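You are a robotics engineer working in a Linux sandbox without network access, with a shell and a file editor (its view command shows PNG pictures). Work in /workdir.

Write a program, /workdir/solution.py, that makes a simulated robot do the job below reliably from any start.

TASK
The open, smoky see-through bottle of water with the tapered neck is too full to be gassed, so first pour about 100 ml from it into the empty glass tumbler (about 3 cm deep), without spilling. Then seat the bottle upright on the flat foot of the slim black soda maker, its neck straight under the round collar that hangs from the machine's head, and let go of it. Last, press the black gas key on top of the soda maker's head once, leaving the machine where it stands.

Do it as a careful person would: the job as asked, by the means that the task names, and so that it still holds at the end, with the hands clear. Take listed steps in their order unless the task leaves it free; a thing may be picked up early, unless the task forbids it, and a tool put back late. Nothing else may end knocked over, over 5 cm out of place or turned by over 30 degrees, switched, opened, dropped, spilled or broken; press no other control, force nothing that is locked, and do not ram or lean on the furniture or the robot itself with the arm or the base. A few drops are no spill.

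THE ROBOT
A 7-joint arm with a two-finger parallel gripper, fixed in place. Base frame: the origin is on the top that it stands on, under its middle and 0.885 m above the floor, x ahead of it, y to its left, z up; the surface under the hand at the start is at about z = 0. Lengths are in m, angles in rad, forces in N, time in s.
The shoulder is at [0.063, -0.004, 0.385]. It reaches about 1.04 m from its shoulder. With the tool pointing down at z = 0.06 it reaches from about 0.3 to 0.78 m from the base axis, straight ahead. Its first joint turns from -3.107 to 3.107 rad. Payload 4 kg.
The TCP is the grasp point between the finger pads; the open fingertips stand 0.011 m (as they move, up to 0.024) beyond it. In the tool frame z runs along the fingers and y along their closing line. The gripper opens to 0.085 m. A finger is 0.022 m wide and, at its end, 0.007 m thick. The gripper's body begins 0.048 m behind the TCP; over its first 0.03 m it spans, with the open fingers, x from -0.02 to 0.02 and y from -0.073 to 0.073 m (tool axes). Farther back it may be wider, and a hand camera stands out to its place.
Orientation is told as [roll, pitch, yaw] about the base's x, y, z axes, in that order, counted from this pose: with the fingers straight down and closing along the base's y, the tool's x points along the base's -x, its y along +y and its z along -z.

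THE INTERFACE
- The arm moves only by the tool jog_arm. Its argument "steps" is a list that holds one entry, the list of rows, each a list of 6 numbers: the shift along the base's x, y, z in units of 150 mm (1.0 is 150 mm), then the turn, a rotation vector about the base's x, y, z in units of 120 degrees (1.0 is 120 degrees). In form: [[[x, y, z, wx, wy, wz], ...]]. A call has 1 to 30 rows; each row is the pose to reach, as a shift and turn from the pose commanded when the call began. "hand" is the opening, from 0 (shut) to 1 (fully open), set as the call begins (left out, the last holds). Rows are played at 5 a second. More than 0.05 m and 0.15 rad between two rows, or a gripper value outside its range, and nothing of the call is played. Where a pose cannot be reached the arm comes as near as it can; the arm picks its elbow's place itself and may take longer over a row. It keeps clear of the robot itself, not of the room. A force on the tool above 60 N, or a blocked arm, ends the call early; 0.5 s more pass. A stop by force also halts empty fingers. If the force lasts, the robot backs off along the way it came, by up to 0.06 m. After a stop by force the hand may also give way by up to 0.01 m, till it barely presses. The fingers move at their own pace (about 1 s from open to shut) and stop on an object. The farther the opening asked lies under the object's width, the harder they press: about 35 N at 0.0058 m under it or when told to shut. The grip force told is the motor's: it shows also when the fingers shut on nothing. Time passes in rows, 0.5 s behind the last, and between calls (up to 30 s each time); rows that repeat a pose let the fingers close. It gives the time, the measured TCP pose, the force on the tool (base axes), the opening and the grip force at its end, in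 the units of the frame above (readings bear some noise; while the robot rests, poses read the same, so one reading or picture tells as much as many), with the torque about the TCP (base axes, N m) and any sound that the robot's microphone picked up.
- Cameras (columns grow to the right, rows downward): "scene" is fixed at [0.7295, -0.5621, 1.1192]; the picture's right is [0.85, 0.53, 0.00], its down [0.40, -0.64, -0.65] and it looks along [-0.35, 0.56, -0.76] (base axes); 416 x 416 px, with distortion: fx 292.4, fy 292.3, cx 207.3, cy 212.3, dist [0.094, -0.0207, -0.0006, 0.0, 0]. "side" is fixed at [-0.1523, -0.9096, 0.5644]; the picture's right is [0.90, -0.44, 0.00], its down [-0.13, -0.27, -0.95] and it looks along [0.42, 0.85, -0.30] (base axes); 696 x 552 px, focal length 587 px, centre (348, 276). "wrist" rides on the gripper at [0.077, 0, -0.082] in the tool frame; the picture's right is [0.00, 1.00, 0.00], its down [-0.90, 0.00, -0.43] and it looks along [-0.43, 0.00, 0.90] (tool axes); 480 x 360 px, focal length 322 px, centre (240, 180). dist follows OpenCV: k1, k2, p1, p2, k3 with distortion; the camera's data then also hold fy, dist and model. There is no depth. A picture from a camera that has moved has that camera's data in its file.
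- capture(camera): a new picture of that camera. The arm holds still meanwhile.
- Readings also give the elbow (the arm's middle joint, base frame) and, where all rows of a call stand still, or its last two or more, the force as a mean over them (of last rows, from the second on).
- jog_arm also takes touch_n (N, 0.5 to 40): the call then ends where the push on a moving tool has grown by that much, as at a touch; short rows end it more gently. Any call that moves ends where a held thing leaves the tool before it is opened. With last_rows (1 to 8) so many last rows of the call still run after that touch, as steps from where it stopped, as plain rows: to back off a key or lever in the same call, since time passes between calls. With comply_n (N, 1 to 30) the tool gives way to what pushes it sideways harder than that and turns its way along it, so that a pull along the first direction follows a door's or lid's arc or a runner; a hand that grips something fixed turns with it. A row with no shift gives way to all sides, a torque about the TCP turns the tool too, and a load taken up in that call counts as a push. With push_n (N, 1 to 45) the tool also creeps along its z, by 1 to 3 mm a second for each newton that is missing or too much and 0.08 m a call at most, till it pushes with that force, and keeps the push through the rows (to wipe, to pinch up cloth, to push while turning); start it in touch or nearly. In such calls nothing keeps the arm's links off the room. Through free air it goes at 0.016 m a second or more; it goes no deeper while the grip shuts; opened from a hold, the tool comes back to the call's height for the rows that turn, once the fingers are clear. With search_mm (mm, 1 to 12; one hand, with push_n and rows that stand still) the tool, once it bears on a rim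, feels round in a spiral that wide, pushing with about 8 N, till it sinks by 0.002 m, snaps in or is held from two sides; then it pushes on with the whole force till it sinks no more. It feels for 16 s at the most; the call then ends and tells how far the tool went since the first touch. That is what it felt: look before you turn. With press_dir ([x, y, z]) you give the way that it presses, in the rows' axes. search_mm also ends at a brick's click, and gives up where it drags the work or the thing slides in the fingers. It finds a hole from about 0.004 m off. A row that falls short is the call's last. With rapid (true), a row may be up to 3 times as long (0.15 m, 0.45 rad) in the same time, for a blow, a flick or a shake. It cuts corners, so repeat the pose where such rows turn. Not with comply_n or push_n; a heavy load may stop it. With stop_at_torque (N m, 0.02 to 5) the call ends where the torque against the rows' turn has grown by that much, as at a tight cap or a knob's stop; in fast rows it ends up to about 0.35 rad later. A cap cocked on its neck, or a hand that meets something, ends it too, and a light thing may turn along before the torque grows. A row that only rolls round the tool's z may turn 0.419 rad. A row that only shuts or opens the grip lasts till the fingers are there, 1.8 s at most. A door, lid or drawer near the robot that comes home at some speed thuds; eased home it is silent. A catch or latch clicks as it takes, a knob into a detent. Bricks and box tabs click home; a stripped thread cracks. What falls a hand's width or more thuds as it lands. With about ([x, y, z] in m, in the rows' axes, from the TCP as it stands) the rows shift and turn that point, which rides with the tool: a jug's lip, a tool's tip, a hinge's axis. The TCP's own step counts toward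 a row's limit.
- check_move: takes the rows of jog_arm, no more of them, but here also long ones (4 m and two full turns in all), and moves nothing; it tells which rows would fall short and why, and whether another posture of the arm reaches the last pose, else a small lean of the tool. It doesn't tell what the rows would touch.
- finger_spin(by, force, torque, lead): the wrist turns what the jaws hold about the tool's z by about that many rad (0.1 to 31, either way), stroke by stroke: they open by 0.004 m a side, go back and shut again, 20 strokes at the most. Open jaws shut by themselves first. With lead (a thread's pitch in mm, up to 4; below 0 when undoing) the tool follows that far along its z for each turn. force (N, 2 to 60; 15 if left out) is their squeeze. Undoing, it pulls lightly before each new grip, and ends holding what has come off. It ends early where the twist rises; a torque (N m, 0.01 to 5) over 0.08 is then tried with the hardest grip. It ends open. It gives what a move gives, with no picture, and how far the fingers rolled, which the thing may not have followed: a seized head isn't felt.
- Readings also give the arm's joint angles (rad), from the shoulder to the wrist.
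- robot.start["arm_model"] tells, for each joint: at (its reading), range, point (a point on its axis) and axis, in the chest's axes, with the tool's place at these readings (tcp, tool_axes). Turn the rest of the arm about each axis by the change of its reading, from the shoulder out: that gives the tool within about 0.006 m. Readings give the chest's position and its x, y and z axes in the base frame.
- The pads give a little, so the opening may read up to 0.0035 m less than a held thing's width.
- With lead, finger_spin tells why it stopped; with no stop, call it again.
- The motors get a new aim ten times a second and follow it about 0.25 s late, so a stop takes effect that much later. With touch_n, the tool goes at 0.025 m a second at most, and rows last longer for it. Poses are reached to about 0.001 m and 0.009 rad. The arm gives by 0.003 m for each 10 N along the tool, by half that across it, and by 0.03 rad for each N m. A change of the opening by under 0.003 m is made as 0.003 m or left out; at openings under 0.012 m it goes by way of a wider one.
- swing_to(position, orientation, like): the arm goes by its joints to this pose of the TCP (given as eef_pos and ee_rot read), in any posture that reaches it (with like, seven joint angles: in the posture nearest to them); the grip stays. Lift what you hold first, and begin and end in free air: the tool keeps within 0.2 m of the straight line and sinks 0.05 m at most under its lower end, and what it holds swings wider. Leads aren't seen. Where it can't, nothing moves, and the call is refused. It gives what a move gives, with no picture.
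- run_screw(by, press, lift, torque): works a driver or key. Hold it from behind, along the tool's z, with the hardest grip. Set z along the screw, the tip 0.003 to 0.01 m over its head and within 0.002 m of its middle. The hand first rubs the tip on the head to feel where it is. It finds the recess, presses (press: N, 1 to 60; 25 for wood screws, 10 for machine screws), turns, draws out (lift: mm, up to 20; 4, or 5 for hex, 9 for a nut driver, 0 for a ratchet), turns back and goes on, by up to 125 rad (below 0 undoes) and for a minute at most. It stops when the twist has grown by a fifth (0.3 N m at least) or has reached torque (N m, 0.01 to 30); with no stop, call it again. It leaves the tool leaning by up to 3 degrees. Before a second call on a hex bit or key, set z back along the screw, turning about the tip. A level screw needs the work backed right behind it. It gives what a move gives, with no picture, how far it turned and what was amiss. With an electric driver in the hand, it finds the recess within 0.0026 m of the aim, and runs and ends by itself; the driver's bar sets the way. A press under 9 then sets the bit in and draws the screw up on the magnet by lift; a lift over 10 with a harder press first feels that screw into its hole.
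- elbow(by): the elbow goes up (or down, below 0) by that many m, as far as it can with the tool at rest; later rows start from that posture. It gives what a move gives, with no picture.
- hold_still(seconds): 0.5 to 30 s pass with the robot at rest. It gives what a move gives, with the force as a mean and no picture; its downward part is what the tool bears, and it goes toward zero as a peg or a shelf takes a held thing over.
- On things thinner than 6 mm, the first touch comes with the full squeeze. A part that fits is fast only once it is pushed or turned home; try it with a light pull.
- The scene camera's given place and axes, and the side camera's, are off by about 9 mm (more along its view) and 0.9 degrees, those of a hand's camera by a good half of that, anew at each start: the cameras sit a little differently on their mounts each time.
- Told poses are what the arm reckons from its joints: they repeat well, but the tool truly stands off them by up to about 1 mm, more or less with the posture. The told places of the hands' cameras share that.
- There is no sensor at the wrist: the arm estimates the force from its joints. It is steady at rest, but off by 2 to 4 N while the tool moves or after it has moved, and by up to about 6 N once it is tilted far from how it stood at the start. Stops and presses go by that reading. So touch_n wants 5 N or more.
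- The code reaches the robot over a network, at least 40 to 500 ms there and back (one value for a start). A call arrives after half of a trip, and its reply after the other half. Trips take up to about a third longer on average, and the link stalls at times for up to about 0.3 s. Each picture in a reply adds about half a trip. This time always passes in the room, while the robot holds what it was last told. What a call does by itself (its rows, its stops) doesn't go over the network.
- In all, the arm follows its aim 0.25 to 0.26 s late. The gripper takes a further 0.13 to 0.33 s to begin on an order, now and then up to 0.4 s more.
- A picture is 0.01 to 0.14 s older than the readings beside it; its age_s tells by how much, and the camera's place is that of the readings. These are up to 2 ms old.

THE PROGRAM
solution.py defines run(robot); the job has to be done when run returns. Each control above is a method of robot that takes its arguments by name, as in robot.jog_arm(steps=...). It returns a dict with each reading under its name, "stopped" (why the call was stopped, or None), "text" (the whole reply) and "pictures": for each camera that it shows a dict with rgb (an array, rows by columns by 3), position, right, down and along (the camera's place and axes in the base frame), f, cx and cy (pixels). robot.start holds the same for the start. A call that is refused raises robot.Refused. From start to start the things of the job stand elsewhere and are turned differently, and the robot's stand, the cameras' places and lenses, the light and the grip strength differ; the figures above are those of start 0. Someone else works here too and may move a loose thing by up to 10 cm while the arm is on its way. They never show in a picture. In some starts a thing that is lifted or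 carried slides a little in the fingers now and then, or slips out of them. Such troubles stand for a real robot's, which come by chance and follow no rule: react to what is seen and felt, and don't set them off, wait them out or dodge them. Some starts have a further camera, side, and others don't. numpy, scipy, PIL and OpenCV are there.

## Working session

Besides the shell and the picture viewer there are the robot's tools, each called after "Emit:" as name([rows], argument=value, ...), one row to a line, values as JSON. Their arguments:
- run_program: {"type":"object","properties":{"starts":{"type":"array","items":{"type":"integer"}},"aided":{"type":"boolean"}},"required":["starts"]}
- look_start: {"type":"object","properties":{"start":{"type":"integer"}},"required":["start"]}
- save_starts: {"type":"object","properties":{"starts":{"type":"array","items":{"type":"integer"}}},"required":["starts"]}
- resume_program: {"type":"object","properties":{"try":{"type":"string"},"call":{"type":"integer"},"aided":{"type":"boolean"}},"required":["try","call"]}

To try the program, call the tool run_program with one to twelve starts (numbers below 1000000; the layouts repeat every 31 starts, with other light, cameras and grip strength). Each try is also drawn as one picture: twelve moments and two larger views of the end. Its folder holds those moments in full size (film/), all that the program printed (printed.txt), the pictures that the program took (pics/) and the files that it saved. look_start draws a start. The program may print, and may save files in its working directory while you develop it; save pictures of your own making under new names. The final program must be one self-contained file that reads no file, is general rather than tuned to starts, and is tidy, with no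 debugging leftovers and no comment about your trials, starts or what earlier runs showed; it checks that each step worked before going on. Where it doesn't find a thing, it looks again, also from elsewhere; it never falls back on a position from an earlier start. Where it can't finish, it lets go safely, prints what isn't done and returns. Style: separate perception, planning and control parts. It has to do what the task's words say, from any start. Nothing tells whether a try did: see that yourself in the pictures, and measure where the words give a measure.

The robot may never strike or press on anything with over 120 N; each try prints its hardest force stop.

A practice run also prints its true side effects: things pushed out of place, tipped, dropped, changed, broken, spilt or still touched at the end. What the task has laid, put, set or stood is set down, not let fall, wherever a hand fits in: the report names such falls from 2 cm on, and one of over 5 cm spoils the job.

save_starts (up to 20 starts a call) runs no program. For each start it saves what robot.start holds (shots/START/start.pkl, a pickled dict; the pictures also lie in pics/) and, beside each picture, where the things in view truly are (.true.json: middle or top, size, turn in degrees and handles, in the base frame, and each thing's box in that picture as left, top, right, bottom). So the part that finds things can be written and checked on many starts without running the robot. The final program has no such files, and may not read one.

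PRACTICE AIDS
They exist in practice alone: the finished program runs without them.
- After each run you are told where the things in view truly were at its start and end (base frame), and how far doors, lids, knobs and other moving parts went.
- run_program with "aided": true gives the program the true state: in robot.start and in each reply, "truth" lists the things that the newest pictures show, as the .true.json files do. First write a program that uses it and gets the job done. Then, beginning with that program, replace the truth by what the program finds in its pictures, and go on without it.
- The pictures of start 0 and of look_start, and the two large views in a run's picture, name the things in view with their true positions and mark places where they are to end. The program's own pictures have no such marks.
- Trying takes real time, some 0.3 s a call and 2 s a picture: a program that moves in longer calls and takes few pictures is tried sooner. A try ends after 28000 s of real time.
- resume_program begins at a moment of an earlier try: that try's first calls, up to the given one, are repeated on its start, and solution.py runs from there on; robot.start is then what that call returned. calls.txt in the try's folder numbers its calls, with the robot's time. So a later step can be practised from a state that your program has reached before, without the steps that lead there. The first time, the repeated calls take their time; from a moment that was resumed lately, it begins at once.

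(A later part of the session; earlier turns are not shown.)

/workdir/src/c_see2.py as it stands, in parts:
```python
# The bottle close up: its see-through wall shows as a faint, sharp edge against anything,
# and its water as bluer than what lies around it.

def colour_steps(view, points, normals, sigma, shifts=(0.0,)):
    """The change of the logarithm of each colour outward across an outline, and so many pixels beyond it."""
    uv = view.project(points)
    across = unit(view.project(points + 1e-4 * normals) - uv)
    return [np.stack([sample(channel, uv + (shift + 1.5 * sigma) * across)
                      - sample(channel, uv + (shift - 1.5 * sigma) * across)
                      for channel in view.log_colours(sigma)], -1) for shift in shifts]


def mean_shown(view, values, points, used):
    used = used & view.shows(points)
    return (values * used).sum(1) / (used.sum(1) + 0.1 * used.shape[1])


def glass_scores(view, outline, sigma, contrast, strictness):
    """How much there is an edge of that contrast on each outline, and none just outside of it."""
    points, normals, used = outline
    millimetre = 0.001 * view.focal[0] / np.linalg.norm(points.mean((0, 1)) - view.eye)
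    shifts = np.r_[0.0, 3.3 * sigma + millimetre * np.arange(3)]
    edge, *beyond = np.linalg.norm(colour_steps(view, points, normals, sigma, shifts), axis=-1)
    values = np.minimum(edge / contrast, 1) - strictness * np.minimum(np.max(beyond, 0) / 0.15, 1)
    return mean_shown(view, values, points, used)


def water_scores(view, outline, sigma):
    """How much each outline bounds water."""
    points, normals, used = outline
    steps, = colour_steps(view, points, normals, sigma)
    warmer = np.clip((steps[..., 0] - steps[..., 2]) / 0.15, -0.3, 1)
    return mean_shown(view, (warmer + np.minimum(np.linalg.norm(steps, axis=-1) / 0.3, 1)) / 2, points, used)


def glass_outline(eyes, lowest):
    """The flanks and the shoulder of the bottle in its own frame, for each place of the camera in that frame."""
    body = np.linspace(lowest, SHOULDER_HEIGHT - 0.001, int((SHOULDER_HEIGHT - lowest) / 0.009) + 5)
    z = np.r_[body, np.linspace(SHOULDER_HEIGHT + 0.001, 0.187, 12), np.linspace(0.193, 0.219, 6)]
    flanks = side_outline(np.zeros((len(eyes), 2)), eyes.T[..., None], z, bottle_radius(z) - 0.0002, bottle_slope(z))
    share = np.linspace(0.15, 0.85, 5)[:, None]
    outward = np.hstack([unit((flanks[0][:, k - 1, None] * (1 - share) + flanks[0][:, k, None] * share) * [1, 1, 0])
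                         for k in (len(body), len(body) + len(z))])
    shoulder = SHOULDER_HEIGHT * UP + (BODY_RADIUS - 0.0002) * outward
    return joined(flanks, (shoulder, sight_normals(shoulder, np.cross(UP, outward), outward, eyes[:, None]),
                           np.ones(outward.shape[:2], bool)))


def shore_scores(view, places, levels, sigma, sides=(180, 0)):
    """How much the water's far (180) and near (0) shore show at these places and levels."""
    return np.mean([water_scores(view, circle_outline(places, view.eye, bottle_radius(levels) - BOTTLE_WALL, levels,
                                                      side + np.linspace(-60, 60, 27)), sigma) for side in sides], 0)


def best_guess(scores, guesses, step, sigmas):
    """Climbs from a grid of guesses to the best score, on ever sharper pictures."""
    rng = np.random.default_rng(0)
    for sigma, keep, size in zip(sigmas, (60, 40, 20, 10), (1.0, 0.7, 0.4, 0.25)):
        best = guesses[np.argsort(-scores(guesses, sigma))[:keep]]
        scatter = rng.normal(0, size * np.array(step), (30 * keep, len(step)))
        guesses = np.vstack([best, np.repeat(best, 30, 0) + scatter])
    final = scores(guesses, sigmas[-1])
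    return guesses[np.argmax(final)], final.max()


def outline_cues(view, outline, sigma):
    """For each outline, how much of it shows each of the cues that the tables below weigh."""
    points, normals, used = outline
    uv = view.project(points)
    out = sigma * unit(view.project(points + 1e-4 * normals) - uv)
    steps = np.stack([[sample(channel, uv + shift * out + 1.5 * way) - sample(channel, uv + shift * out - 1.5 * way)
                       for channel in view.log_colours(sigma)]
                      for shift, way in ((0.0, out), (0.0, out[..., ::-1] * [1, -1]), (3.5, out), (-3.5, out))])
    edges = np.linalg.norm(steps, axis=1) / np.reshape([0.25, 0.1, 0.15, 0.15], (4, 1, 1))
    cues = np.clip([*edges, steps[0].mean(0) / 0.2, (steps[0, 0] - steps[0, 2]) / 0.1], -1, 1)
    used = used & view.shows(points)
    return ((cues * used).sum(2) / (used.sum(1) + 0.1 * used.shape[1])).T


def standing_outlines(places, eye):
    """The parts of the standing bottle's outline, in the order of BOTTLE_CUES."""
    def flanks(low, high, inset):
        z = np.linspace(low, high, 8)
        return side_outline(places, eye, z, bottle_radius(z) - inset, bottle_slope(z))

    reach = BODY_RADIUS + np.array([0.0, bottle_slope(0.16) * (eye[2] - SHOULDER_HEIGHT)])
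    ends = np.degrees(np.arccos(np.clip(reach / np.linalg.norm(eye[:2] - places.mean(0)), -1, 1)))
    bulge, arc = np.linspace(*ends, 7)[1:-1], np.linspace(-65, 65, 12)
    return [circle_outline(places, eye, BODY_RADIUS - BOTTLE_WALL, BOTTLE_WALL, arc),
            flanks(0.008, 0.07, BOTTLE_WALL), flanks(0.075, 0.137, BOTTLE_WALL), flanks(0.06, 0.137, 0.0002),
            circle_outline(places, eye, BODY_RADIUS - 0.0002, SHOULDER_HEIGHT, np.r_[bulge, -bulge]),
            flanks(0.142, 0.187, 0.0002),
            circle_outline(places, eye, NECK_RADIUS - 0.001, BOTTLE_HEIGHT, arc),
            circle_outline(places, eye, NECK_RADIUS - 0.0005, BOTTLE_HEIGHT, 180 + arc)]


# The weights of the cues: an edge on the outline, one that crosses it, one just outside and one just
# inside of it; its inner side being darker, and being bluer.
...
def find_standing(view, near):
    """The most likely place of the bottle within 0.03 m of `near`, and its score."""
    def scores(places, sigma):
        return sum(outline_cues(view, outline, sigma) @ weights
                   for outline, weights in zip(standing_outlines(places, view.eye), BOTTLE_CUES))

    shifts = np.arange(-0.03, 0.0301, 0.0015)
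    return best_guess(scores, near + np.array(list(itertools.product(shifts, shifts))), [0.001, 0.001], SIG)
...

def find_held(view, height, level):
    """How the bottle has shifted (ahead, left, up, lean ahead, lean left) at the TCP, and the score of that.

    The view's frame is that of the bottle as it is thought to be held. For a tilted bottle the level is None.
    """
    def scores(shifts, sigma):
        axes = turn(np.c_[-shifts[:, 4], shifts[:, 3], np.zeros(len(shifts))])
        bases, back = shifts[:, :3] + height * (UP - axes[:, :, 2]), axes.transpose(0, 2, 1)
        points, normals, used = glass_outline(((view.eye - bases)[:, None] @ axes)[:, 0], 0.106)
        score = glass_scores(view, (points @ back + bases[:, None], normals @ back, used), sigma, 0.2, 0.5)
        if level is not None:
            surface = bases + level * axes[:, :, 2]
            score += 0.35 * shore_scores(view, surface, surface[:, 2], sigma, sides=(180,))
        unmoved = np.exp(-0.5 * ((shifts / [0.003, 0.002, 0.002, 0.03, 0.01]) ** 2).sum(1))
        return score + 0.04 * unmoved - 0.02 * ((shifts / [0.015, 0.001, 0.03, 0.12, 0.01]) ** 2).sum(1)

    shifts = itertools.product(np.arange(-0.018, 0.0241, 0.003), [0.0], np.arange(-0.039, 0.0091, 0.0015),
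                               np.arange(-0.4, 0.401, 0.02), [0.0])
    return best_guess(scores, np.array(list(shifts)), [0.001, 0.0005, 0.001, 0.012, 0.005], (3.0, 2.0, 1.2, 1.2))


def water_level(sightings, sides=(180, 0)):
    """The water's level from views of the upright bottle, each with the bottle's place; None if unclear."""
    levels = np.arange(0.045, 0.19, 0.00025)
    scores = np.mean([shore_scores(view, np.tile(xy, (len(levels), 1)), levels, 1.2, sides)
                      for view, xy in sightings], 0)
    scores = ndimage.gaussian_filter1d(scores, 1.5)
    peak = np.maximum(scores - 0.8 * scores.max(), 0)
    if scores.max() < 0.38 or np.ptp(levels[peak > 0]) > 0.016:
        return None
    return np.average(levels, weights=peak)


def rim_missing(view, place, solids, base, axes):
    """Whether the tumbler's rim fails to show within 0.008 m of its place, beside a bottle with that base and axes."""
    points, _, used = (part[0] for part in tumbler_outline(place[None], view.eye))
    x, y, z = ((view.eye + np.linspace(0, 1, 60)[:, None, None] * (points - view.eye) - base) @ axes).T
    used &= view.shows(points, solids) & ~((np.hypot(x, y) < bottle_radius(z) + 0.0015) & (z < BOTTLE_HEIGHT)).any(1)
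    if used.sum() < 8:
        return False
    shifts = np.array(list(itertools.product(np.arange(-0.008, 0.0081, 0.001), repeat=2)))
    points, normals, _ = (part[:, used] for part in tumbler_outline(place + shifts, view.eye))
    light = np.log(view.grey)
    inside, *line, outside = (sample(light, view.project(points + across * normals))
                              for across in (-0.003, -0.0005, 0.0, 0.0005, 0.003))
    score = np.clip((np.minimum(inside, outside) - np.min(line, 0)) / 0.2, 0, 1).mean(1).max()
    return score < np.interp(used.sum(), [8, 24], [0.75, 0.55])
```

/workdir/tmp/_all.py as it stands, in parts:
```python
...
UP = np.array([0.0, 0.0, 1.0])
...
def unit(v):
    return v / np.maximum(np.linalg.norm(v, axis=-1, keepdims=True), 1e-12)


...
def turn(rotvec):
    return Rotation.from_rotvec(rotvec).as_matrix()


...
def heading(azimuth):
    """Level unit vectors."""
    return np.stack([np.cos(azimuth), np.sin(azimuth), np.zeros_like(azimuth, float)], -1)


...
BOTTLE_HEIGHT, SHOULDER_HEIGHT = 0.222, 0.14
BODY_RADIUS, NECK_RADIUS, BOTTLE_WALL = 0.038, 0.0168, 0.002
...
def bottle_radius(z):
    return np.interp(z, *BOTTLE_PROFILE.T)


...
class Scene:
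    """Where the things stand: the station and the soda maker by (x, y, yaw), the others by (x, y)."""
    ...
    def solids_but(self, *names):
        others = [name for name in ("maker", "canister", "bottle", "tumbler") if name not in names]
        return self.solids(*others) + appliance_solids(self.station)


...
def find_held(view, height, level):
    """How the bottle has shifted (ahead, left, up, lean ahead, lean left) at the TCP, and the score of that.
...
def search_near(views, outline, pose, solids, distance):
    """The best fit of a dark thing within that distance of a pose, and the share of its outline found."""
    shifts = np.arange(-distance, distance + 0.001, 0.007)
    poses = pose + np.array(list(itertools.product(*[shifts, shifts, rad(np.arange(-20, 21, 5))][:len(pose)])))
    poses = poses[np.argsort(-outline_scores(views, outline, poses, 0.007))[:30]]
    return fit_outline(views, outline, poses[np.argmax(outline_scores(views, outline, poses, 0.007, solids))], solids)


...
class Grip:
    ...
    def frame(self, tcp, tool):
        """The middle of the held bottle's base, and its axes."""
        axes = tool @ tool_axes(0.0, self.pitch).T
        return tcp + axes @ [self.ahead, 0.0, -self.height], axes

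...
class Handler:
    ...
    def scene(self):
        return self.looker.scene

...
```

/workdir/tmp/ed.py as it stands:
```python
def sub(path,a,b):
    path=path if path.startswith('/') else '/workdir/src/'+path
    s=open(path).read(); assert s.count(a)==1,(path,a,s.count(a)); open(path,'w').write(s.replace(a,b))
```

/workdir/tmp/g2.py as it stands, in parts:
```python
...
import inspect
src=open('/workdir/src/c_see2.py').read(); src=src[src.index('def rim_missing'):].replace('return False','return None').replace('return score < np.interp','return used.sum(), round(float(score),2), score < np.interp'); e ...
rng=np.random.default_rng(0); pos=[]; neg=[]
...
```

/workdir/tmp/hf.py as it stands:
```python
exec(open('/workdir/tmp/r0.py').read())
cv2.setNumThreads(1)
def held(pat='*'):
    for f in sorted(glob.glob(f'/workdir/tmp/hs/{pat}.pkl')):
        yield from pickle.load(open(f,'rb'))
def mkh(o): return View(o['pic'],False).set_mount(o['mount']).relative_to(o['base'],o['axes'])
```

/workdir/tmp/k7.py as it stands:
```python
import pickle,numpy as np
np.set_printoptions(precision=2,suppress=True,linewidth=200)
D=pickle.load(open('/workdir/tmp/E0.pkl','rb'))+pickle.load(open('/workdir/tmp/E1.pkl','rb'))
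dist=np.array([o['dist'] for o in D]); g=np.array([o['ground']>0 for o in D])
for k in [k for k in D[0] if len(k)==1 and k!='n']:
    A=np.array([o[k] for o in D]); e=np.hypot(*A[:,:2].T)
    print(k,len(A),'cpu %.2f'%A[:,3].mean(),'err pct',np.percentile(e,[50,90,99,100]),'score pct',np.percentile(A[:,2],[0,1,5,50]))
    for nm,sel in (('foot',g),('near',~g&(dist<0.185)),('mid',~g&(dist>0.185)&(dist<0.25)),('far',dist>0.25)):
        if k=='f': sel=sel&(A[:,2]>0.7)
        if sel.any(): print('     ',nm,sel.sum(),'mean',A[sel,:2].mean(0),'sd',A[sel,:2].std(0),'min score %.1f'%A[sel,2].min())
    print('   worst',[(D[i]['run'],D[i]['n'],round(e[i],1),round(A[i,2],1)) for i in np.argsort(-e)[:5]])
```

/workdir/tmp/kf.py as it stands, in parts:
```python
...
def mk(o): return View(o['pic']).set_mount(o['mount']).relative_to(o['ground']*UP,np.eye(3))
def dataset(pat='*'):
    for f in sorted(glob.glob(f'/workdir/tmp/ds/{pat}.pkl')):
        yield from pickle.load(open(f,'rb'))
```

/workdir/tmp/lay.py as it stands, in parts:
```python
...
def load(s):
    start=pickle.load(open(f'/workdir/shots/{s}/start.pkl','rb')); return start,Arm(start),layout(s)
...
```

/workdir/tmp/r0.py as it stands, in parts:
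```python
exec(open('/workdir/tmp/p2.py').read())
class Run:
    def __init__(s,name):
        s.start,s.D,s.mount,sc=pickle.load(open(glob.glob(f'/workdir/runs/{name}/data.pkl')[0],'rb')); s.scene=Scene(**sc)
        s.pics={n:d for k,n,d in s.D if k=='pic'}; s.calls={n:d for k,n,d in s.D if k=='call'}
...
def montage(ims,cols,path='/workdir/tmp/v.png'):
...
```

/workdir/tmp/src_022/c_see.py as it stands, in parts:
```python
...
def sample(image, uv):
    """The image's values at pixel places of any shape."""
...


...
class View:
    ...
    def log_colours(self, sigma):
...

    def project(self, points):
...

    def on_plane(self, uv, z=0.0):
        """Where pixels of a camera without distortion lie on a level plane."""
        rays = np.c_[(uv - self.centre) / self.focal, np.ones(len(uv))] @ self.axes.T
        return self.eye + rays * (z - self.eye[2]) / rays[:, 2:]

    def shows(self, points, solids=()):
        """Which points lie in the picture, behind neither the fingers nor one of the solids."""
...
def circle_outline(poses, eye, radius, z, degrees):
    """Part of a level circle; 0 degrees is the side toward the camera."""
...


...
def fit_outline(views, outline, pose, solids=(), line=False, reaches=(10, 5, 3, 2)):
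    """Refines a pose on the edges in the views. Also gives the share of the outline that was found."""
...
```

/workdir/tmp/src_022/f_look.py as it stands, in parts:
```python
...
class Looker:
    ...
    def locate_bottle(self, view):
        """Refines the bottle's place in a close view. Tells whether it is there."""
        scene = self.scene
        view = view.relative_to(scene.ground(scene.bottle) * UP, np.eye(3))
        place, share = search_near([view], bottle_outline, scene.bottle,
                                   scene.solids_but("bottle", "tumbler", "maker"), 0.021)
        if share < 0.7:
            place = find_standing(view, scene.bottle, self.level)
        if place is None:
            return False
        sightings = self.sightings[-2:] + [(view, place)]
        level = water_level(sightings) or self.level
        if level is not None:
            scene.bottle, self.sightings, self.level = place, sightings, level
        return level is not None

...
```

```bash
cd /workdir && python - <<'E'
exec(open('/workdir/tmp/ed.py').read())
s=open('src/c_see2.py').read()
glass_outline=s[s.index("def glass_outline"):s.index("def shore_scores")]
best_guess=s[s.index("def best_guess"):s.index("def outline_cues")]
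standing=s[s.index("def standing_outlines"):s.index("# The weights of the cues")]
held=s[s.index("def find_held"):s.index("def water_level")]
rim=s[s.index("def rim_missing"):]
held=held.replace("score = glass_scores(view, (points @ back + bases[:, None], normals @ back, used), sigma, 0.2, 0.5)","score = glass_scores(view, (points @ back + bases[:, None], normals @ back, used), sigma)")
held=held.replace("0.35 * shore_scores(view, surface, surface[:, 2], sigma, sides=(180,))","0.03 * shore_scores(view, surface, surface[:, 2], sigma, sides=(FAR,))")
new='''# The bottle close up: its see-through wall shows as a faint, sharp edge against anything,
# and its water as bluer than what lies around it.

# The weights of the cues on parts of an outline. Columns: an edge on the outline, an edge that
# crosses it, one just outside and one just inside of it, its inner side darker, its inner side bluer.
BOTTLE_CUES = [(12, -5, -4, 5, 0, -1),  # bottom
               (3, -2, -3, 4, -2, -1),  # inner flanks, low
               (3, 0, 4, 3, 2, 2),  # inner flanks, high
               (2, 0, -4, 3, 1, 0),  # outer flanks
               (4, 0, -1, 1, 0, 1),  # shoulder
               (7, -2, -2, 4, -2, 0),  # taper
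               (3, -3, -2, -2, -2, -2),  # mouth, near side
               (5, -1, -2, -1, 0, 0)]  # mouth, far side
NEAR, FAR = 0, 180
SHORE_CUES = {NEAR: (5.5, 0, -0.5, 0.5, 3, 2.5), FAR: (6, 0, 0, 2.5, 0.5, 4.5)}


def colour_steps(view, uv, way, sigma):
    """The change of the logarithm of each colour along that way through the pixels."""
    return np.array([sample(channel, uv + 1.5 * sigma * way) - sample(channel, uv - 1.5 * sigma * way)
                     for channel in view.log_colours(sigma)])


def mean_shown(view, values, points, used):
    used = used & view.shows(points)
    return (values * used).sum(-1) / (used.sum(1) + 0.1 * used.shape[1])


def cue_scores(view, outline, weights, sigma):
    """The weighed sum of the cues on each outline."""
    points, normals, used = outline
    uv, across = view.project_edge(points, normals)
    on, *others = (colour_steps(view, uv + shift * sigma * across, way, sigma) for shift, way in
                   ((0.0, across), (0.0, across[..., ::-1] * [1, -1]), (3.5, across), (-3.5, across)))
    cues = np.stack([*np.linalg.norm([on, *others], axis=1), on.mean(0), on[0] - on[2]], -1)
    return mean_shown(view, np.clip(cues / [0.25, 0.1, 0.15, 0.15, 0.2, 0.1], -1, 1) @ weights, points, used)


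def glass_scores(view, outline, sigma):
    """How much there is an edge on each outline, and none within a wall's thickness outside of it."""
    points, normals, used = outline
    uv, across = view.project_edge(points, normals)
    millimetre = 0.001 * view.focal[0] / np.linalg.norm(points.mean((0, 1)) - view.eye)
    edge, *beyond = (np.linalg.norm(colour_steps(view, uv + shift * across, across, sigma), axis=0)
                     for shift in np.r_[0.0, 3.3 * sigma + millimetre * np.arange(3)])
    return mean_shown(view, np.minimum(edge / 0.2, 1) - 0.5 * np.minimum(np.max(beyond, 0) / 0.15, 1), points, used)


def shore_scores(view, places, levels, sigma, sides):
    """How much the water's shore shows on these sides, at these places and levels."""
    radii, arc = bottle_radius(levels) - BOTTLE_WALL, np.linspace(-60, 60, 27)
    return np.mean([cue_scores(view, circle_outline(places, view.eye, radii, levels, side + arc), SHORE_CUES[side],
                               sigma) for side in sides], 0)


'''+best_guess+standing+'''def find_standing(view, near, solids):
    """The place of the bottle within 0.03 m of `near`, also before dark things; None if it isn't there."""
    def scores(places, sigma):
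        return sum(cue_scores(view, outline, weights, sigma)
                   for outline, weights in zip(standing_outlines(places, view.eye), BOTTLE_CUES))

    shifts = np.arange(-0.03, 0.0301, 0.0015)
    place, score = best_guess(scores, near + np.array(list(itertools.product(shifts, shifts))), [0.001, 0.001],
                              (1.5, 1.0, 1.0))
    if score < 30.3:
        return None
    finer, share = fit_outline([view], bottle_outline, place, solids, reaches=(3, 2))
    return finer if share > 0.7 else place


'''+glass_outline+held+'''def water_level(sightings, sides=(NEAR, FAR)):
    """The water's level from views of the upright bottle, each with the bottle's place; None if unclear."""
    levels = np.arange(0.045, 0.19, 0.00025)
    scores = np.mean([shore_scores(view, np.tile(xy, (len(levels), 1)), levels, 1.0, sides)
                      for view, xy in sightings], 0)
    scores = ndimage.gaussian_filter1d(scores, 1.5)
    peak = np.maximum(scores - 0.8 * scores.max(), 0)
    if scores.max() < 5.5 or np.ptp(levels[peak > 0]) > 0.016:
        return None
    return np.average(levels, weights=peak)


'''+rim
new=new.replace("def glass_outline(eyes, lowest):","def glass_outline(eyes):").replace("np.linspace(lowest, SHOULDER_HEIGHT - 0.001, int((SHOULDER_HEIGHT - lowest) / 0.009) + 5)","np.linspace(0.106, SHOULDER_HEIGHT - 0.001, 8)").replace("[:, 0], 0.106)","[:, 0])")
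new=new.replace('"""The flanks and the shoulder of the bottle in its own frame, for each place of the camera in that frame."""','"""The upper flanks and the shoulder of the bottle in its own frame, for each place of the camera in that frame."""')
open('src/c_see2.py','w').write(new)
sub('src/c_see.py','''    def on_plane(self''','''    def project_edge(self, points, normals):
        """The pixels of an outline's points, and the way across the outline at each."""
        uv = self.project(points)
        return uv, unit(self.project(points + 1e-4 * normals) - uv)

    def on_plane(self''')
sub('src/c_see.py','''    uv = view.project(points)
    across = unit(view.project(points + 1e-4 * normals) - uv)
''','''    uv, across = view.project_edge(points, normals)
''')
sub('src/f_look.py','''        place, share = search_near([view], bottle_outline, scene.bottle,
                                   scene.solids_but("bottle", "tumbler", "maker"), 0.021)
        if share < 0.7:
            place = find_standing(view, scene.bottle, self.level)
''','''        place = find_standing(view, scene.bottle, scene.solids_but("bottle", "tumbler", "maker"))
''')
sub('src/f_look.py','sides=(180,)','sides=(FAR,)')
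E
cat tmp/ed.py; cat > tmp/k12.py <<'E'
exec(open('/workdir/tmp/kf.py').read())
cv2.setNumThreads(1)
half=int(sys.argv[1]); rng=np.random.default_rng(half+5); out=[]
LV={(e['run'],e['n']):e['true'] for e in pickle.load(open('/workdir/tmp/LV.pkl','rb'))}
for i,o in enumerate(dataset()):
    if i%2!=half or o['dist']>0.45 or o['shown']<0.55: continue
    v=mk(o); near=o['xy']+rng.uniform(-0.025,0.025,2); r=dict(run=o['run'],n=o['n'],dist=o['dist'],ground=o['ground'])
    al=unit(o['xy']-v.eye[:2]); B=np.array([al,al[::-1]*[-1,1]])
    t=time.process_time(); p=find_standing(v,near,Scene(**o['scene']).solids_but('bottle','tumbler','maker'))
    if p is None: print('NONE',o['run'],o['n']); continue
    l=water_level([(v,p)])
    if l is None or abs(l-LV[o['run'],o['n']])>0.003: print('level',o['run'],o['n'],l,LV[o['run'],o['n']])
    r['a']=np.r_[B@(p-o['xy'])*1000,0,time.process_time()-t]
    out.append(r)
pickle.dump(out,open(f'/workdir/tmp/E{half}.pkl','wb'))
E
time (OMP_NUM_THREADS=1 python tmp/k12.py 0 & OMP_NUM_THREADS=1 python tmp/k12.py 1; wait); python tmp/k7.py
```

```text
def sub(path,a,b):
    path=path if path.startswith('/') else '/workdir/src/'+path
    s=open(path).read(); assert s.count(a)==1,(path,a,s.count(a)); open(path,'w').write(s.replace(a,b))
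a 998 cpu 0.33 err pct [1.36 2.43 3.38 4.86] score pct [23.19 26.27 27.83 31.57]
      foot 83 mean [-0.75  0.37] sd [1.46 0.92] min score 25.4
      near 280 mean [-1.04  0.05] sd [0.88 0.72] min score 26.0
      mid 279 mean [-0.88  0.31] sd [1.03 0.84] min score 26.1
      far 356 mean [0.06 0.25] sd [1.26 0.97] min score 23.2
   worst [('022_start103', 17, np.float64(4.9), np.float64(27.9)), ('012_start4', 60, np.float64(4.0), np.float64(33.5)), ('022_start54', 165, np.float64(3.8), np.float64(30.5)), ('019_start73', 26, np.float64(3.7), np.float64(35.6)), ('018_start62', 153, np.float64(3.6), np.float64(32.7))]
f 998 cpu 0.00 err pct [1.09 2.14 3.33 5.16] score pct [0.21 0.39 0.48 0.85]
      foot 17 mean [-1.26  0.52] sd [0.92 1.08] min score 0.7
      near 241 mean [-0.83  0.12] sd [0.66 0.72] min score 0.7
      mid 254 mean [-0.26  0.39] sd [0.84 0.82] min score 0.7
      far 288 mean [0.21 0.25] sd [0.81 0.83] min score 0.7
   worst [('015_start32', 137, np.float64(5.2), np.float64(0.2)), ('011_start1', 175, np.float64(4.8), np.float64(0.4)), ('022_start53', 142, np.float64(4.5), np.float64(0.5)), ('012_start10', 16, np.float64(3.8), np.float64(0.5)), ('019_start75', 155, np.float64(3.7), np.float64(0.6))]
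g 998 cpu 0.00 err pct [1.11 2.11 2.93 4.86] score pct [1. 1. 1. 1.]
      foot 83 mean [-0.79  0.36] sd [1.38 0.93] min score 1.0
      near 280 mean [-0.84  0.11] sd [0.69 0.71] min score 1.0
      mid 279 mean [-0.27  0.38] sd [0.88 0.83] min score 1.0
      far 356 mean [0.15 0.25] sd [0.98 0.89] min score 1.0
   worst [('022_start103', 17, np.float64(4.9), np.float64(1.0)), ('022_start54', 165, np.float64(3.8), np.float64(1.0)), ('022_start53', 18, np.float64(3.6), np.float64(1.0)), ('022_start55', 162, np.float64(3.3), np.float64(1.0)), ('017_start49', 195, np.float64(3.3), np.float64(1.0))]Traceback (most recent call last):
  File "<stdin>", line 96, in <module>
  File "<string>", line 3, in sub
FileNotFoundError: [Errno 2] No such file or directory: '/workdir/src/src/c_see.py'
Traceback (most recent call last):
  File "/workdir/tmp/k12.py", line 9, in <module>
    t=time.process_time(); p=find_standing(v,near,Scene(**o['scene']).solids_but('bottle','tumbler','maker'))
                             ~~~~~~~~~~~~~^^^^^^^^^^^^^^^^^^^^^^^^^^^^^^^^^^^^^^^^^^^^^^^^^^^^^^^^^^^^^^^^^^^
  File "/workdir/tmp/_all.py", line 582, in find_standing
    place, score = best_guess(scores, near + np.array(list(itertools.product(shifts, shifts))), [0.001, 0.001],
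                   ~~~~~~~~~~^^^^^^^^^^^^^^^^^^^^^^^^^^^^^^^^^^^^^^^^^^^^^^^^^^^^^^^^^^^^^^^^^^^^^^^^^^^^^^^^^^
  File "/workdir/tmp/_all.py", line 551, in best_guess
    best = guesses[np.argsort(-scores(guesses, sigma))[:keep]]
                               ~~~~~~^^^^^^^^^^^^^^^^
  File "/workdir/tmp/_all.py", line 578, in scores
    return sum(cue_scores(view, outline, weights, sigma)
  File "/workdir/tmp/_all.py", line 578, in <genexpr>
    return sum(cue_scores(view, outline, weights, sigma)
               ~~~~~~~~~~^^^^^^^^^^^^^^^^^^^^^^^^^^^^^^^
  File "/workdir/tmp/_all.py", line 523, in cue_scores
    uv, across = view.project_edge(points, normals)
                 ^^^^^^^^^^^^^^^^^
AttributeError: 'View' object has no attribute 'project_edge'
Traceback (most recent call last):
  File "/workdir/tmp/k12.py", line 9, in <module>
    t=time.process_time(); p=find_standing(v,near,Scene(**o['scene']).solids_but('bottle','tumbler','maker'))
                             ~~~~~~~~~~~~~^^^^^^^^^^^^^^^^^^^^^^^^^^^^^^^^^^^^^^^^^^^^^^^^^^^^^^^^^^^^^^^^^^^
  File "/workdir/tmp/_all.py", line 582, in find_standing
    place, score = best_guess(scores, near + np.array(list(itertools.product(shifts, shifts))), [0.001, 0.001],
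                   ~~~~~~~~~~^^^^^^^^^^^^^^^^^^^^^^^^^^^^^^^^^^^^^^^^^^^^^^^^^^^^^^^^^^^^^^^^^^^^^^^^^^^^^^^^^^
  File "/workdir/tmp/_all.py", line 551, in best_guess
    best = guesses[np.argsort(-scores(guesses, sigma))[:keep]]
                               ~~~~~~^^^^^^^^^^^^^^^^
  File "/workdir/tmp/_all.py", line 578, in scores
    return sum(cue_scores(view, outline, weights, sigma)
  File "/workdir/tmp/_all.py", line 578, in <genexpr>
    return sum(cue_scores(view, outline, weights, sigma)
               ~~~~~~~~~~^^^^^^^^^^^^^^^^^^^^^^^^^^^^^^^
  File "/workdir/tmp/_all.py", line 523, in cue_scores
    uv, across = view.project_edge(points, normals)
                 ^^^^^^^^^^^^^^^^^
AttributeError: 'View' object has no attribute 'project_edge'

real	0m0.591s
user	0m0.931s
sys	0m0.130s
```

```bash
cd /workdir && python - <<'E'
exec(open('/workdir/tmp/ed.py').read())
sub('c_see.py','''    def on_plane(self''','''    def project_edge(self, points, normals):
        """The pixels of an outline's points, and the way across the outline at each."""
        uv = self.project(points)
        return uv, unit(self.project(points + 1e-4 * normals) - uv)

    def on_plane(self''')
sub('c_see.py','''    uv = view.project(points)
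    across = unit(view.project(points + 1e-4 * normals) - uv)
''','''    uv, across = view.project_edge(points, normals)
''')
sub('f_look.py','''        place, share = search_near([view], bottle_outline, scene.bottle,
                                   scene.solids_but("bottle", "tumbler", "maker"), 0.021)
        if share < 0.7:
            place = find_standing(view, scene.bottle, self.level)
''','''        place = find_standing(view, scene.bottle, scene.solids_but("bottle", "tumbler", "maker"))
''')
sub('f_look.py','sides=(180,)','sides=(FAR,)')
E
rm tmp/E?.pkl; time (OMP_NUM_THREADS=1 python tmp/k12.py 0 & OMP_NUM_THREADS=1 python tmp/k12.py 1; wait); python tmp/k7.py
```

```text
level 008_start0 100 0.09981029673988906 0.09085637046365566
level 008_start0 194 0.09623052877887686 0.09085637046365566
level 009_start9 199 0.09774643695679702 0.09459867063743237
level 022_start54 165 0.10003520386691488 0.09616298340443798
level 008_start0 108 0.09931015717313371 0.09085637046365566
level 008_start0 196 0.09576823309511807 0.09085637046365566
level 009_start0 98 0.09643077499187479 0.09085053953938578
level 009_start7 76 0.0980950696603341 0.0905873968395102
level 015_start35 103 None 0.11709776980018341
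NONE 017_start48 25
level 022_start53 59 0.12176499464788891 0.11801542268696424
level 022_start53 186 0.12112168800669117 0.11801542268696424
a 997 cpu 0.35 err pct [1.14 2.19 3.03 3.93] score pct [0. 0. 0. 0.]
      foot 83 mean [-1.68  0.23] sd [0.95 0.91] min score 0.0
      near 280 mean [-0.9   0.12] sd [0.69 0.71] min score 0.0
      mid 279 mean [-0.36  0.37] sd [0.88 0.83] min score 0.0
      far 355 mean [-0.02  0.27] sd [0.99 0.89] min score 0.0
   worst [('022_start54', 165, np.float64(3.9), np.float64(0.0)), ('017_start46', 197, np.float64(3.6), np.float64(0.0)), ('011_start1', 175, np.float64(3.6), np.float64(0.0)), ('012_start12', 81, np.float64(3.4), np.float64(0.0)), ('022_start55', 162, np.float64(3.3), np.float64(0.0))]
real	3m0.626s
user	5m55.778s
sys	0m0.598s
```

```bash
cd /workdir && cat > tmp/k13.py <<'E'
exec(open('/workdir/tmp/kf.py').read())
rows=[]
for o in dataset('0[12][2-9]*'):
    if not o['ground'] or o['dist']>0.3: continue
    v=mk(o); sc=Scene(**o['scene']); p=find_standing(v,sc.maker[:2],sc.solids_but('bottle','tumbler','maker'))
    h=heading(sc.maker[2])[:2]; B=np.array([h,h[::-1]*[-1,1]])
    rows.append(np.r_[B@(p-sc.maker[:2]),B@(o['xy']-sc.maker[:2])]*1000)
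A=np.array(rows); print(len(A),A.mean(0),A.std(0),np.sort(np.hypot(*A[:,:2].T))[-10:])
E
python tmp/k13.py
cat > tmp/h3.py <<'E'
exec(open('/workdir/tmp/hf.py').read())
half=int(sys.argv[1]); rows=[]; i=0
for o in held():
    if o['level'] is None: continue
    slip=np.abs(o['old'][:3]).max()>0.003 or np.abs(o['err']).max()>0.0028
    i+=1
    if i%2!=half or not (slip or i%8<2): continue
    t=time.process_time(); s,score=find_held(mkh(o),o['height'],o['level']); ax=turn([-s[4],s[3],0]); c=s[:3]+o['height']*(UP-ax[:,2])+0.111*ax[:,2]
    rows.append(dict(run=o['run'],n=o['n'],new=c-o['centre'],old=o['err'],dt=np.degrees(np.arccos(min(1,(o['axes']@ax[:,2])[2])))-o['tilt'],dt0=o['dt'],score=score,score0=o['score'],cpu=time.process_time()-t))
pickle.dump(rows,open(f'/workdir/tmp/H{half}.pkl','wb'))
E
(OMP_NUM_THREADS=1 python tmp/h3.py 0 & OMP_NUM_THREADS=1 python tmp/h3.py 1; wait); python - <<'E'
import pickle,numpy as np
np.set_printoptions(precision=2,suppress=True)
D=pickle.load(open('/workdir/tmp/H0.pkl','rb'))+pickle.load(open('/workdir/tmp/H1.pkl','rb')); print(len(D),np.mean([o['cpu'] for o in D]))
for k,d,s in (('old','dt0','score0'),('new','dt','score')):
    E=np.array([o[k] for o in D])*1000; print(k,E.mean(0),E.std(0),np.sort(np.abs(E).max(1))[-8:],np.sort(np.abs([o[d] for o in D]))[-5:],np.percentile([o[s] for o in D],[0,5,50]))
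E
```

```text
73 [-4.586   0.1673 -2.9087  0.0818] [4.8805 0.9526 4.6485 0.7465] [12.6809 12.7492 12.8019 13.1714 13.1994 13.4409 13.5405 13.5771 15.4262 15.6091]
417 1.5538916046043176
old [-0.67  0.11  0.64] [0.92 0.61 1.1 ] [ 3.53  3.57  3.59  3.68  3.78  3.89  4.4  10.31] [ 2.61  2.75  2.82  2.85 28.44] [0.64 0.77 0.91]
new [-0.63  0.11  0.72] [0.91 0.62 1.11] [ 3.5   3.55  3.62  3.78  3.92  4.05  4.47 10.55] [ 2.76  2.86  2.96  3.72 27.4 ] [0.69 0.84 0.95]
```

```bash
cd /workdir && sed -i 's/    rows.append(np.r_\(.*\))$/    rows.append(np.r_\1); print(o["run"][:3]+o["run"][9:],o["n"],np.round(rows[-1][[0,2]],1),end="; ")/' tmp/k13.py && python tmp/k13.py
```

```text
01210 106 [-2.   0.4]; 01211 114 [-1.6  0.8]; 01212 81 [-2.3  0.3]; 0124 137 [-1.2 -0.2]; 0126 135 [-1.8 -0.3]; 0127 115 [-2.2 -1. ]; 01313 144 [-4. -3.]; 01313 148 [-3.8 -3. ]; 01314 109 [-1.2  0.3]; 01315 115 [-0.9  0.7]; 01317 105 [-1.9  0.7]; 01318 116 [-3.1 -2.4]; 01319 103 [-1.4  0. ]; 01434 98 [-0.5  0.4]; 01439 193 [-2.2 -0.5]; 01440 118 [-2.7 -0.4]; 01442 134 [-2.5 -0.9]; 01444 121 [-0.5  1.3]; 01531 149 [-1.9 -0.7]; 01532 137 [-2.6 -0.1]; 01535 221 [-3.5 -2.4]; 01536 174 [-2.7 -0.6]; 01537 140 [-4.6 -1.8]; 01631 212 [-2.  -0.7]; 01633 175 [-2.3 -2.2]; 01635 180 [-0.6 -0.4]; 01636 143 [-2.5  0.1]; 01638 161 [-1.2  0.3]; 01641 160 [-2.   0.1]; 01643 105 [-1.6 -0.2]; 01645 131 [0.2 0.3]; 01746 184 [-12.7 -10.1]; 01746 188 [-12.5 -10.1]; 01746 197 [-4.1 -0.9]; 01747 175 [-11.6 -10.5]; 01747 179 [-12.7 -10.5]; 01747 188 [-1.5  0.5]; 01748 143 [-13.6 -10.9]; 01748 147 [-12.8 -10.9]; 01748 156 [-2.   0.5]; 01749 182 [-15.4 -14.6]; 01749 186 [-15.3 -14.6]; 01749 195 [-1.9 -1.1]; 01750 234 [-13.2 -10.3]; 01750 238 [-13.4 -10.3]; 01750 246 [-2.9 -0.3]; 01847 226 [-12.5 -10.4]; 01847 230 [-13.2 -10.4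]; 01847 239 [-0.8  0.6]; 01850 223 [-11.1  -9.4]; 01850 227 [-11.9  -9.4]; 01850 236 [-3.2 -0.4]; 01862 223 [-13.5 -10.8]; 01862 227 [-12.5 -10.8]; 01862 238 [-4.3 -1.6]; 01869 182 [-12.1 -10. ]; 01869 186 [-11.2 -10. ]; 01869 194 [-3.5 -2.2]; 01963 179 [-1.2  1.5]; 01964 259 [-3.6 -2.1]; 01965 101 [-0.9  0. ]; 01967 180 [0.7 2.2]; 01970 135 [-1.9 -0. ]; 01971 141 [-2.  -0.7]; 01972 119 [-1.4  0.1]; 01973 176 [ 0.3 -0.4]; 01975 155 [0.6 1. ]; 01976 144 [-1.   0.6]; 022101 135 [-0.3  0.5]; 022103 115 [0.4 0.5]; 02252 181 [-1.3 -0.5]; 02254 165 [-3.7 -0.2]; 02255 215 [-0.8 -1. ]; 73 [-4.586   0.1673 -2.9087  0.0818] [4.8805 0.9526 4.6485 0.7465] [12.6809 12.7492 12.8019 13.1714 13.1994 13.4409 13.5405 13.5771 15.4262 15.6091]
```

```bash
cd /workdir && cat > tmp/k14.py <<'E'
exec(open('/workdir/tmp/kf.py').read())
cv2.setNumThreads(1)
so=standing_outlines; g=np.arange(-0.006,0.0061,0.0005); G=np.array(list(itertools.product(g,g))); res={}
for i,o in enumerate(dataset()):
    if o['dist']>0.44 or o['shown']<0.55 or (not o['ground'] and i%3): continue
    v=mk(o); al=unit(o['xy']-v.eye[:2]); P=o['xy']+G; parts=so(P,v.eye)
    rest=sum(cue_scores(v,ol,w,1.0) for ol,w in list(zip(parts,BOTTLE_CUES))[1:])
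    for z in (0.002,0.001,0.0):
        s=rest+cue_scores(v,circle_outline(P,v.eye,BODY_RADIUS-BOTTLE_WALL,z,np.linspace(-65,65,12)),BOTTLE_CUES[0],1.0)
        res.setdefault(('foot' if o['ground'] else 'near' if o['dist']<0.25 else 'far',z),[]).append((G[s.argmax()]@al*1000,s.max()))
for k in sorted(res): A=np.array(res[k]); print(k,len(A),'%.2f %.2f'%(A[:,0].mean(),A[:,0].std()),np.percentile(A[:,1],[0,2,10,50]).round(1))
E
python tmp/k14.py
```

```text
('far', 0.0) 120 -0.09 0.99 [33.  34.1 35.7 39.2]
('far', 0.001) 120 -0.27 1.03 [32.6 33.8 35.4 38.8]
('far', 0.002) 120 -0.55 1.06 [32.3 33.6 35.2 38.4]
('foot', 0.0) 83 -0.52 1.06 [31.3 31.8 35.  36.7]
('foot', 0.001) 83 -1.10 1.01 [31.4 31.9 34.6 36.8]
('foot', 0.002) 83 -1.68 1.00 [31.4 31.9 35.1 36.7]
('near', 0.0) 187 -0.52 0.78 [31.3 33.3 35.4 37.9]
('near', 0.001) 187 -0.98 0.76 [31.5 33.3 35.4 38. ]
('near', 0.002) 187 -1.48 0.78 [31.6 33.2 35.3 38.2]
```

```bash
cd /workdir && sed -i 's/circle_outline(places, eye, BODY_RADIUS - BOTTLE_WALL, BOTTLE_WALL, arc)/circle_outline(places, eye, BODY_RADIUS - BOTTLE_WALL, 0.0, arc)/' src/c_see2.py && rm tmp/E?.pkl && (OMP_NUM_THREADS=1 python tmp/k12.py 0 & OMP_NUM_THREADS=1 python tmp/k12.py 1; wait); python tmp/k7.py; python build.py tmp/log.py; awk 'length>120' solution.py | head -3; sed -n 1,30p tmp/sim.py
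```

```text
level 008_start0 108 0.09931370598173761 0.09085637046365566
level 009_start0 98 0.09641360907514553 0.09085053953938578
level 009_start7 76 0.0980494428563685 0.0905873968395102
level 015_start35 103 None 0.11709776980018341
NONE 017_start48 25
level 022_start53 186 0.12124247340892848 0.11801542268696424
level 008_start0 100 0.09986969722290065 0.09085637046365566
level 008_start0 194 0.09407309868466178 0.09085637046365566
a 997 cpu 0.36 err pct [1.06 1.99 2.72 3.57] score pct [0. 0. 0. 0.]
      foot 83 mean [-0.62  0.28] sd [1.1  0.88] min score 0.0
      near 280 mean [-0.78  0.12] sd [0.69 0.72] min score 0.0
      mid 279 mean [-0.23  0.37] sd [0.84 0.82] min score 0.0
      far 355 mean [0.11 0.27] sd [0.92 0.87] min score 0.0
   worst [('022_start103', 17, np.float64(3.6), np.float64(0.0)), ('012_start10', 16, np.float64(2.9), np.float64(0.0)), ('017_start50', 246, np.float64(2.9), np.float64(0.0)), ('019_start73', 176, np.float64(2.9), np.float64(0.0)), ('017_start47', 125, np.float64(2.9), np.float64(0.0))]
        return f"Carry({'here ' if v.before is None else ''}{_short(v.places[0])}->{_short(v.places[-1])} cost {v.cost:.1f})"
        args = " ".join(_short(x) for x in a if not isinstance(x, list)) + " " + " ".join(f"{n}={_short(x)}" for n, x in k.items())
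        if callable(_f) and not _n.startswith("__") and _n not in ("view", "held_view", "move", "move_checked", "standing_place", "check_tumbler", "forget_water"):
"""kinematic simulation of the whole control flow, with true places instead of pictures"""
import os; os.environ['OMP_NUM_THREADS']=os.environ['OPENBLAS_NUM_THREADS']='1'
exec(open('/workdir/tmp/lay.py').read())
cv2.setNumThreads(1)
KNOWN=[layout(s) for s in range(26)]
START=pickle.load(open('/workdir/shots/0/start.pkl','rb'))
def random_layout(seed):
    r=np.random.default_rng(seed); pose=KNOWN[r.integers(26)].station.copy(); sh=np.array([0.063,0])
    while True:
        t=placed([r.uniform(-0.74,-0.38),r.uniform(-0.16,0.27),0],pose)[:2]; b=placed([r.uniform(-0.45,-0.13),r.uniform(-0.15,0.19),0],pose)[:2]
        sc=Scene(pose,pose,placed([0.005,-0.111,0],pose)[:2],b,t); fixed=sc.solids_but('bottle','tumbler')
        if (0.2<np.linalg.norm(t-sh)<0.42 and 0.26<np.linalg.norm(b-sh)<0.62 and np.linalg.norm(t-b)>0.13
            and distance_to(STAND_SOLIDS,on_table(t,0.01))>0.047 and distance_to(STAND_SOLIDS,on_table(b,0.01))>0.1
            and distance_to(fixed,on_table(t,0.01))>0.1 and distance_to(fixed,on_table(b,0.01))>0.065): return sc
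class World: pass
class Robot:
    class Refused(Exception): pass
    def __init__(s,w,start): s.w=w; s.start=dict(start); s.arm=Arm(start); s.q=np.array(start['joint angles']); s.op=0.085; s.clock=0
    def reply(s,stopped=None,text='',heard=None):
        tcp,tool=(p[0] for p in s.arm.forward(s.q)[:2])
        with warnings.catch_warnings():
            warnings.simplefilter('ignore'); e=Rotation.from_matrix(tool@TOOL_DOWN).as_euler('xyz')
        s.w.calls+=1
        return {'joint angles':s.q.copy(),'eef_pos':tcp,'ee_rot':e,'opening':s.op,'stopped':stopped,'text':text,'heard':heard}
    def gap(s,q):
        w=s.w; sc=w.scene; tcp=s.arm.forward(q)[0]
        if s.op<0.01: return
        near=np.linalg.norm(tcp[:,:2]-sc.bottle,axis=1).min()<0.09 or w.held is not None
        sp=Space(s.arm,sc.solids_but('bottle') if near else sc.solids_but(),max(s.op,0.076))
        g=sp.gaps(q).min(1); g[2:4]+=0.015
```

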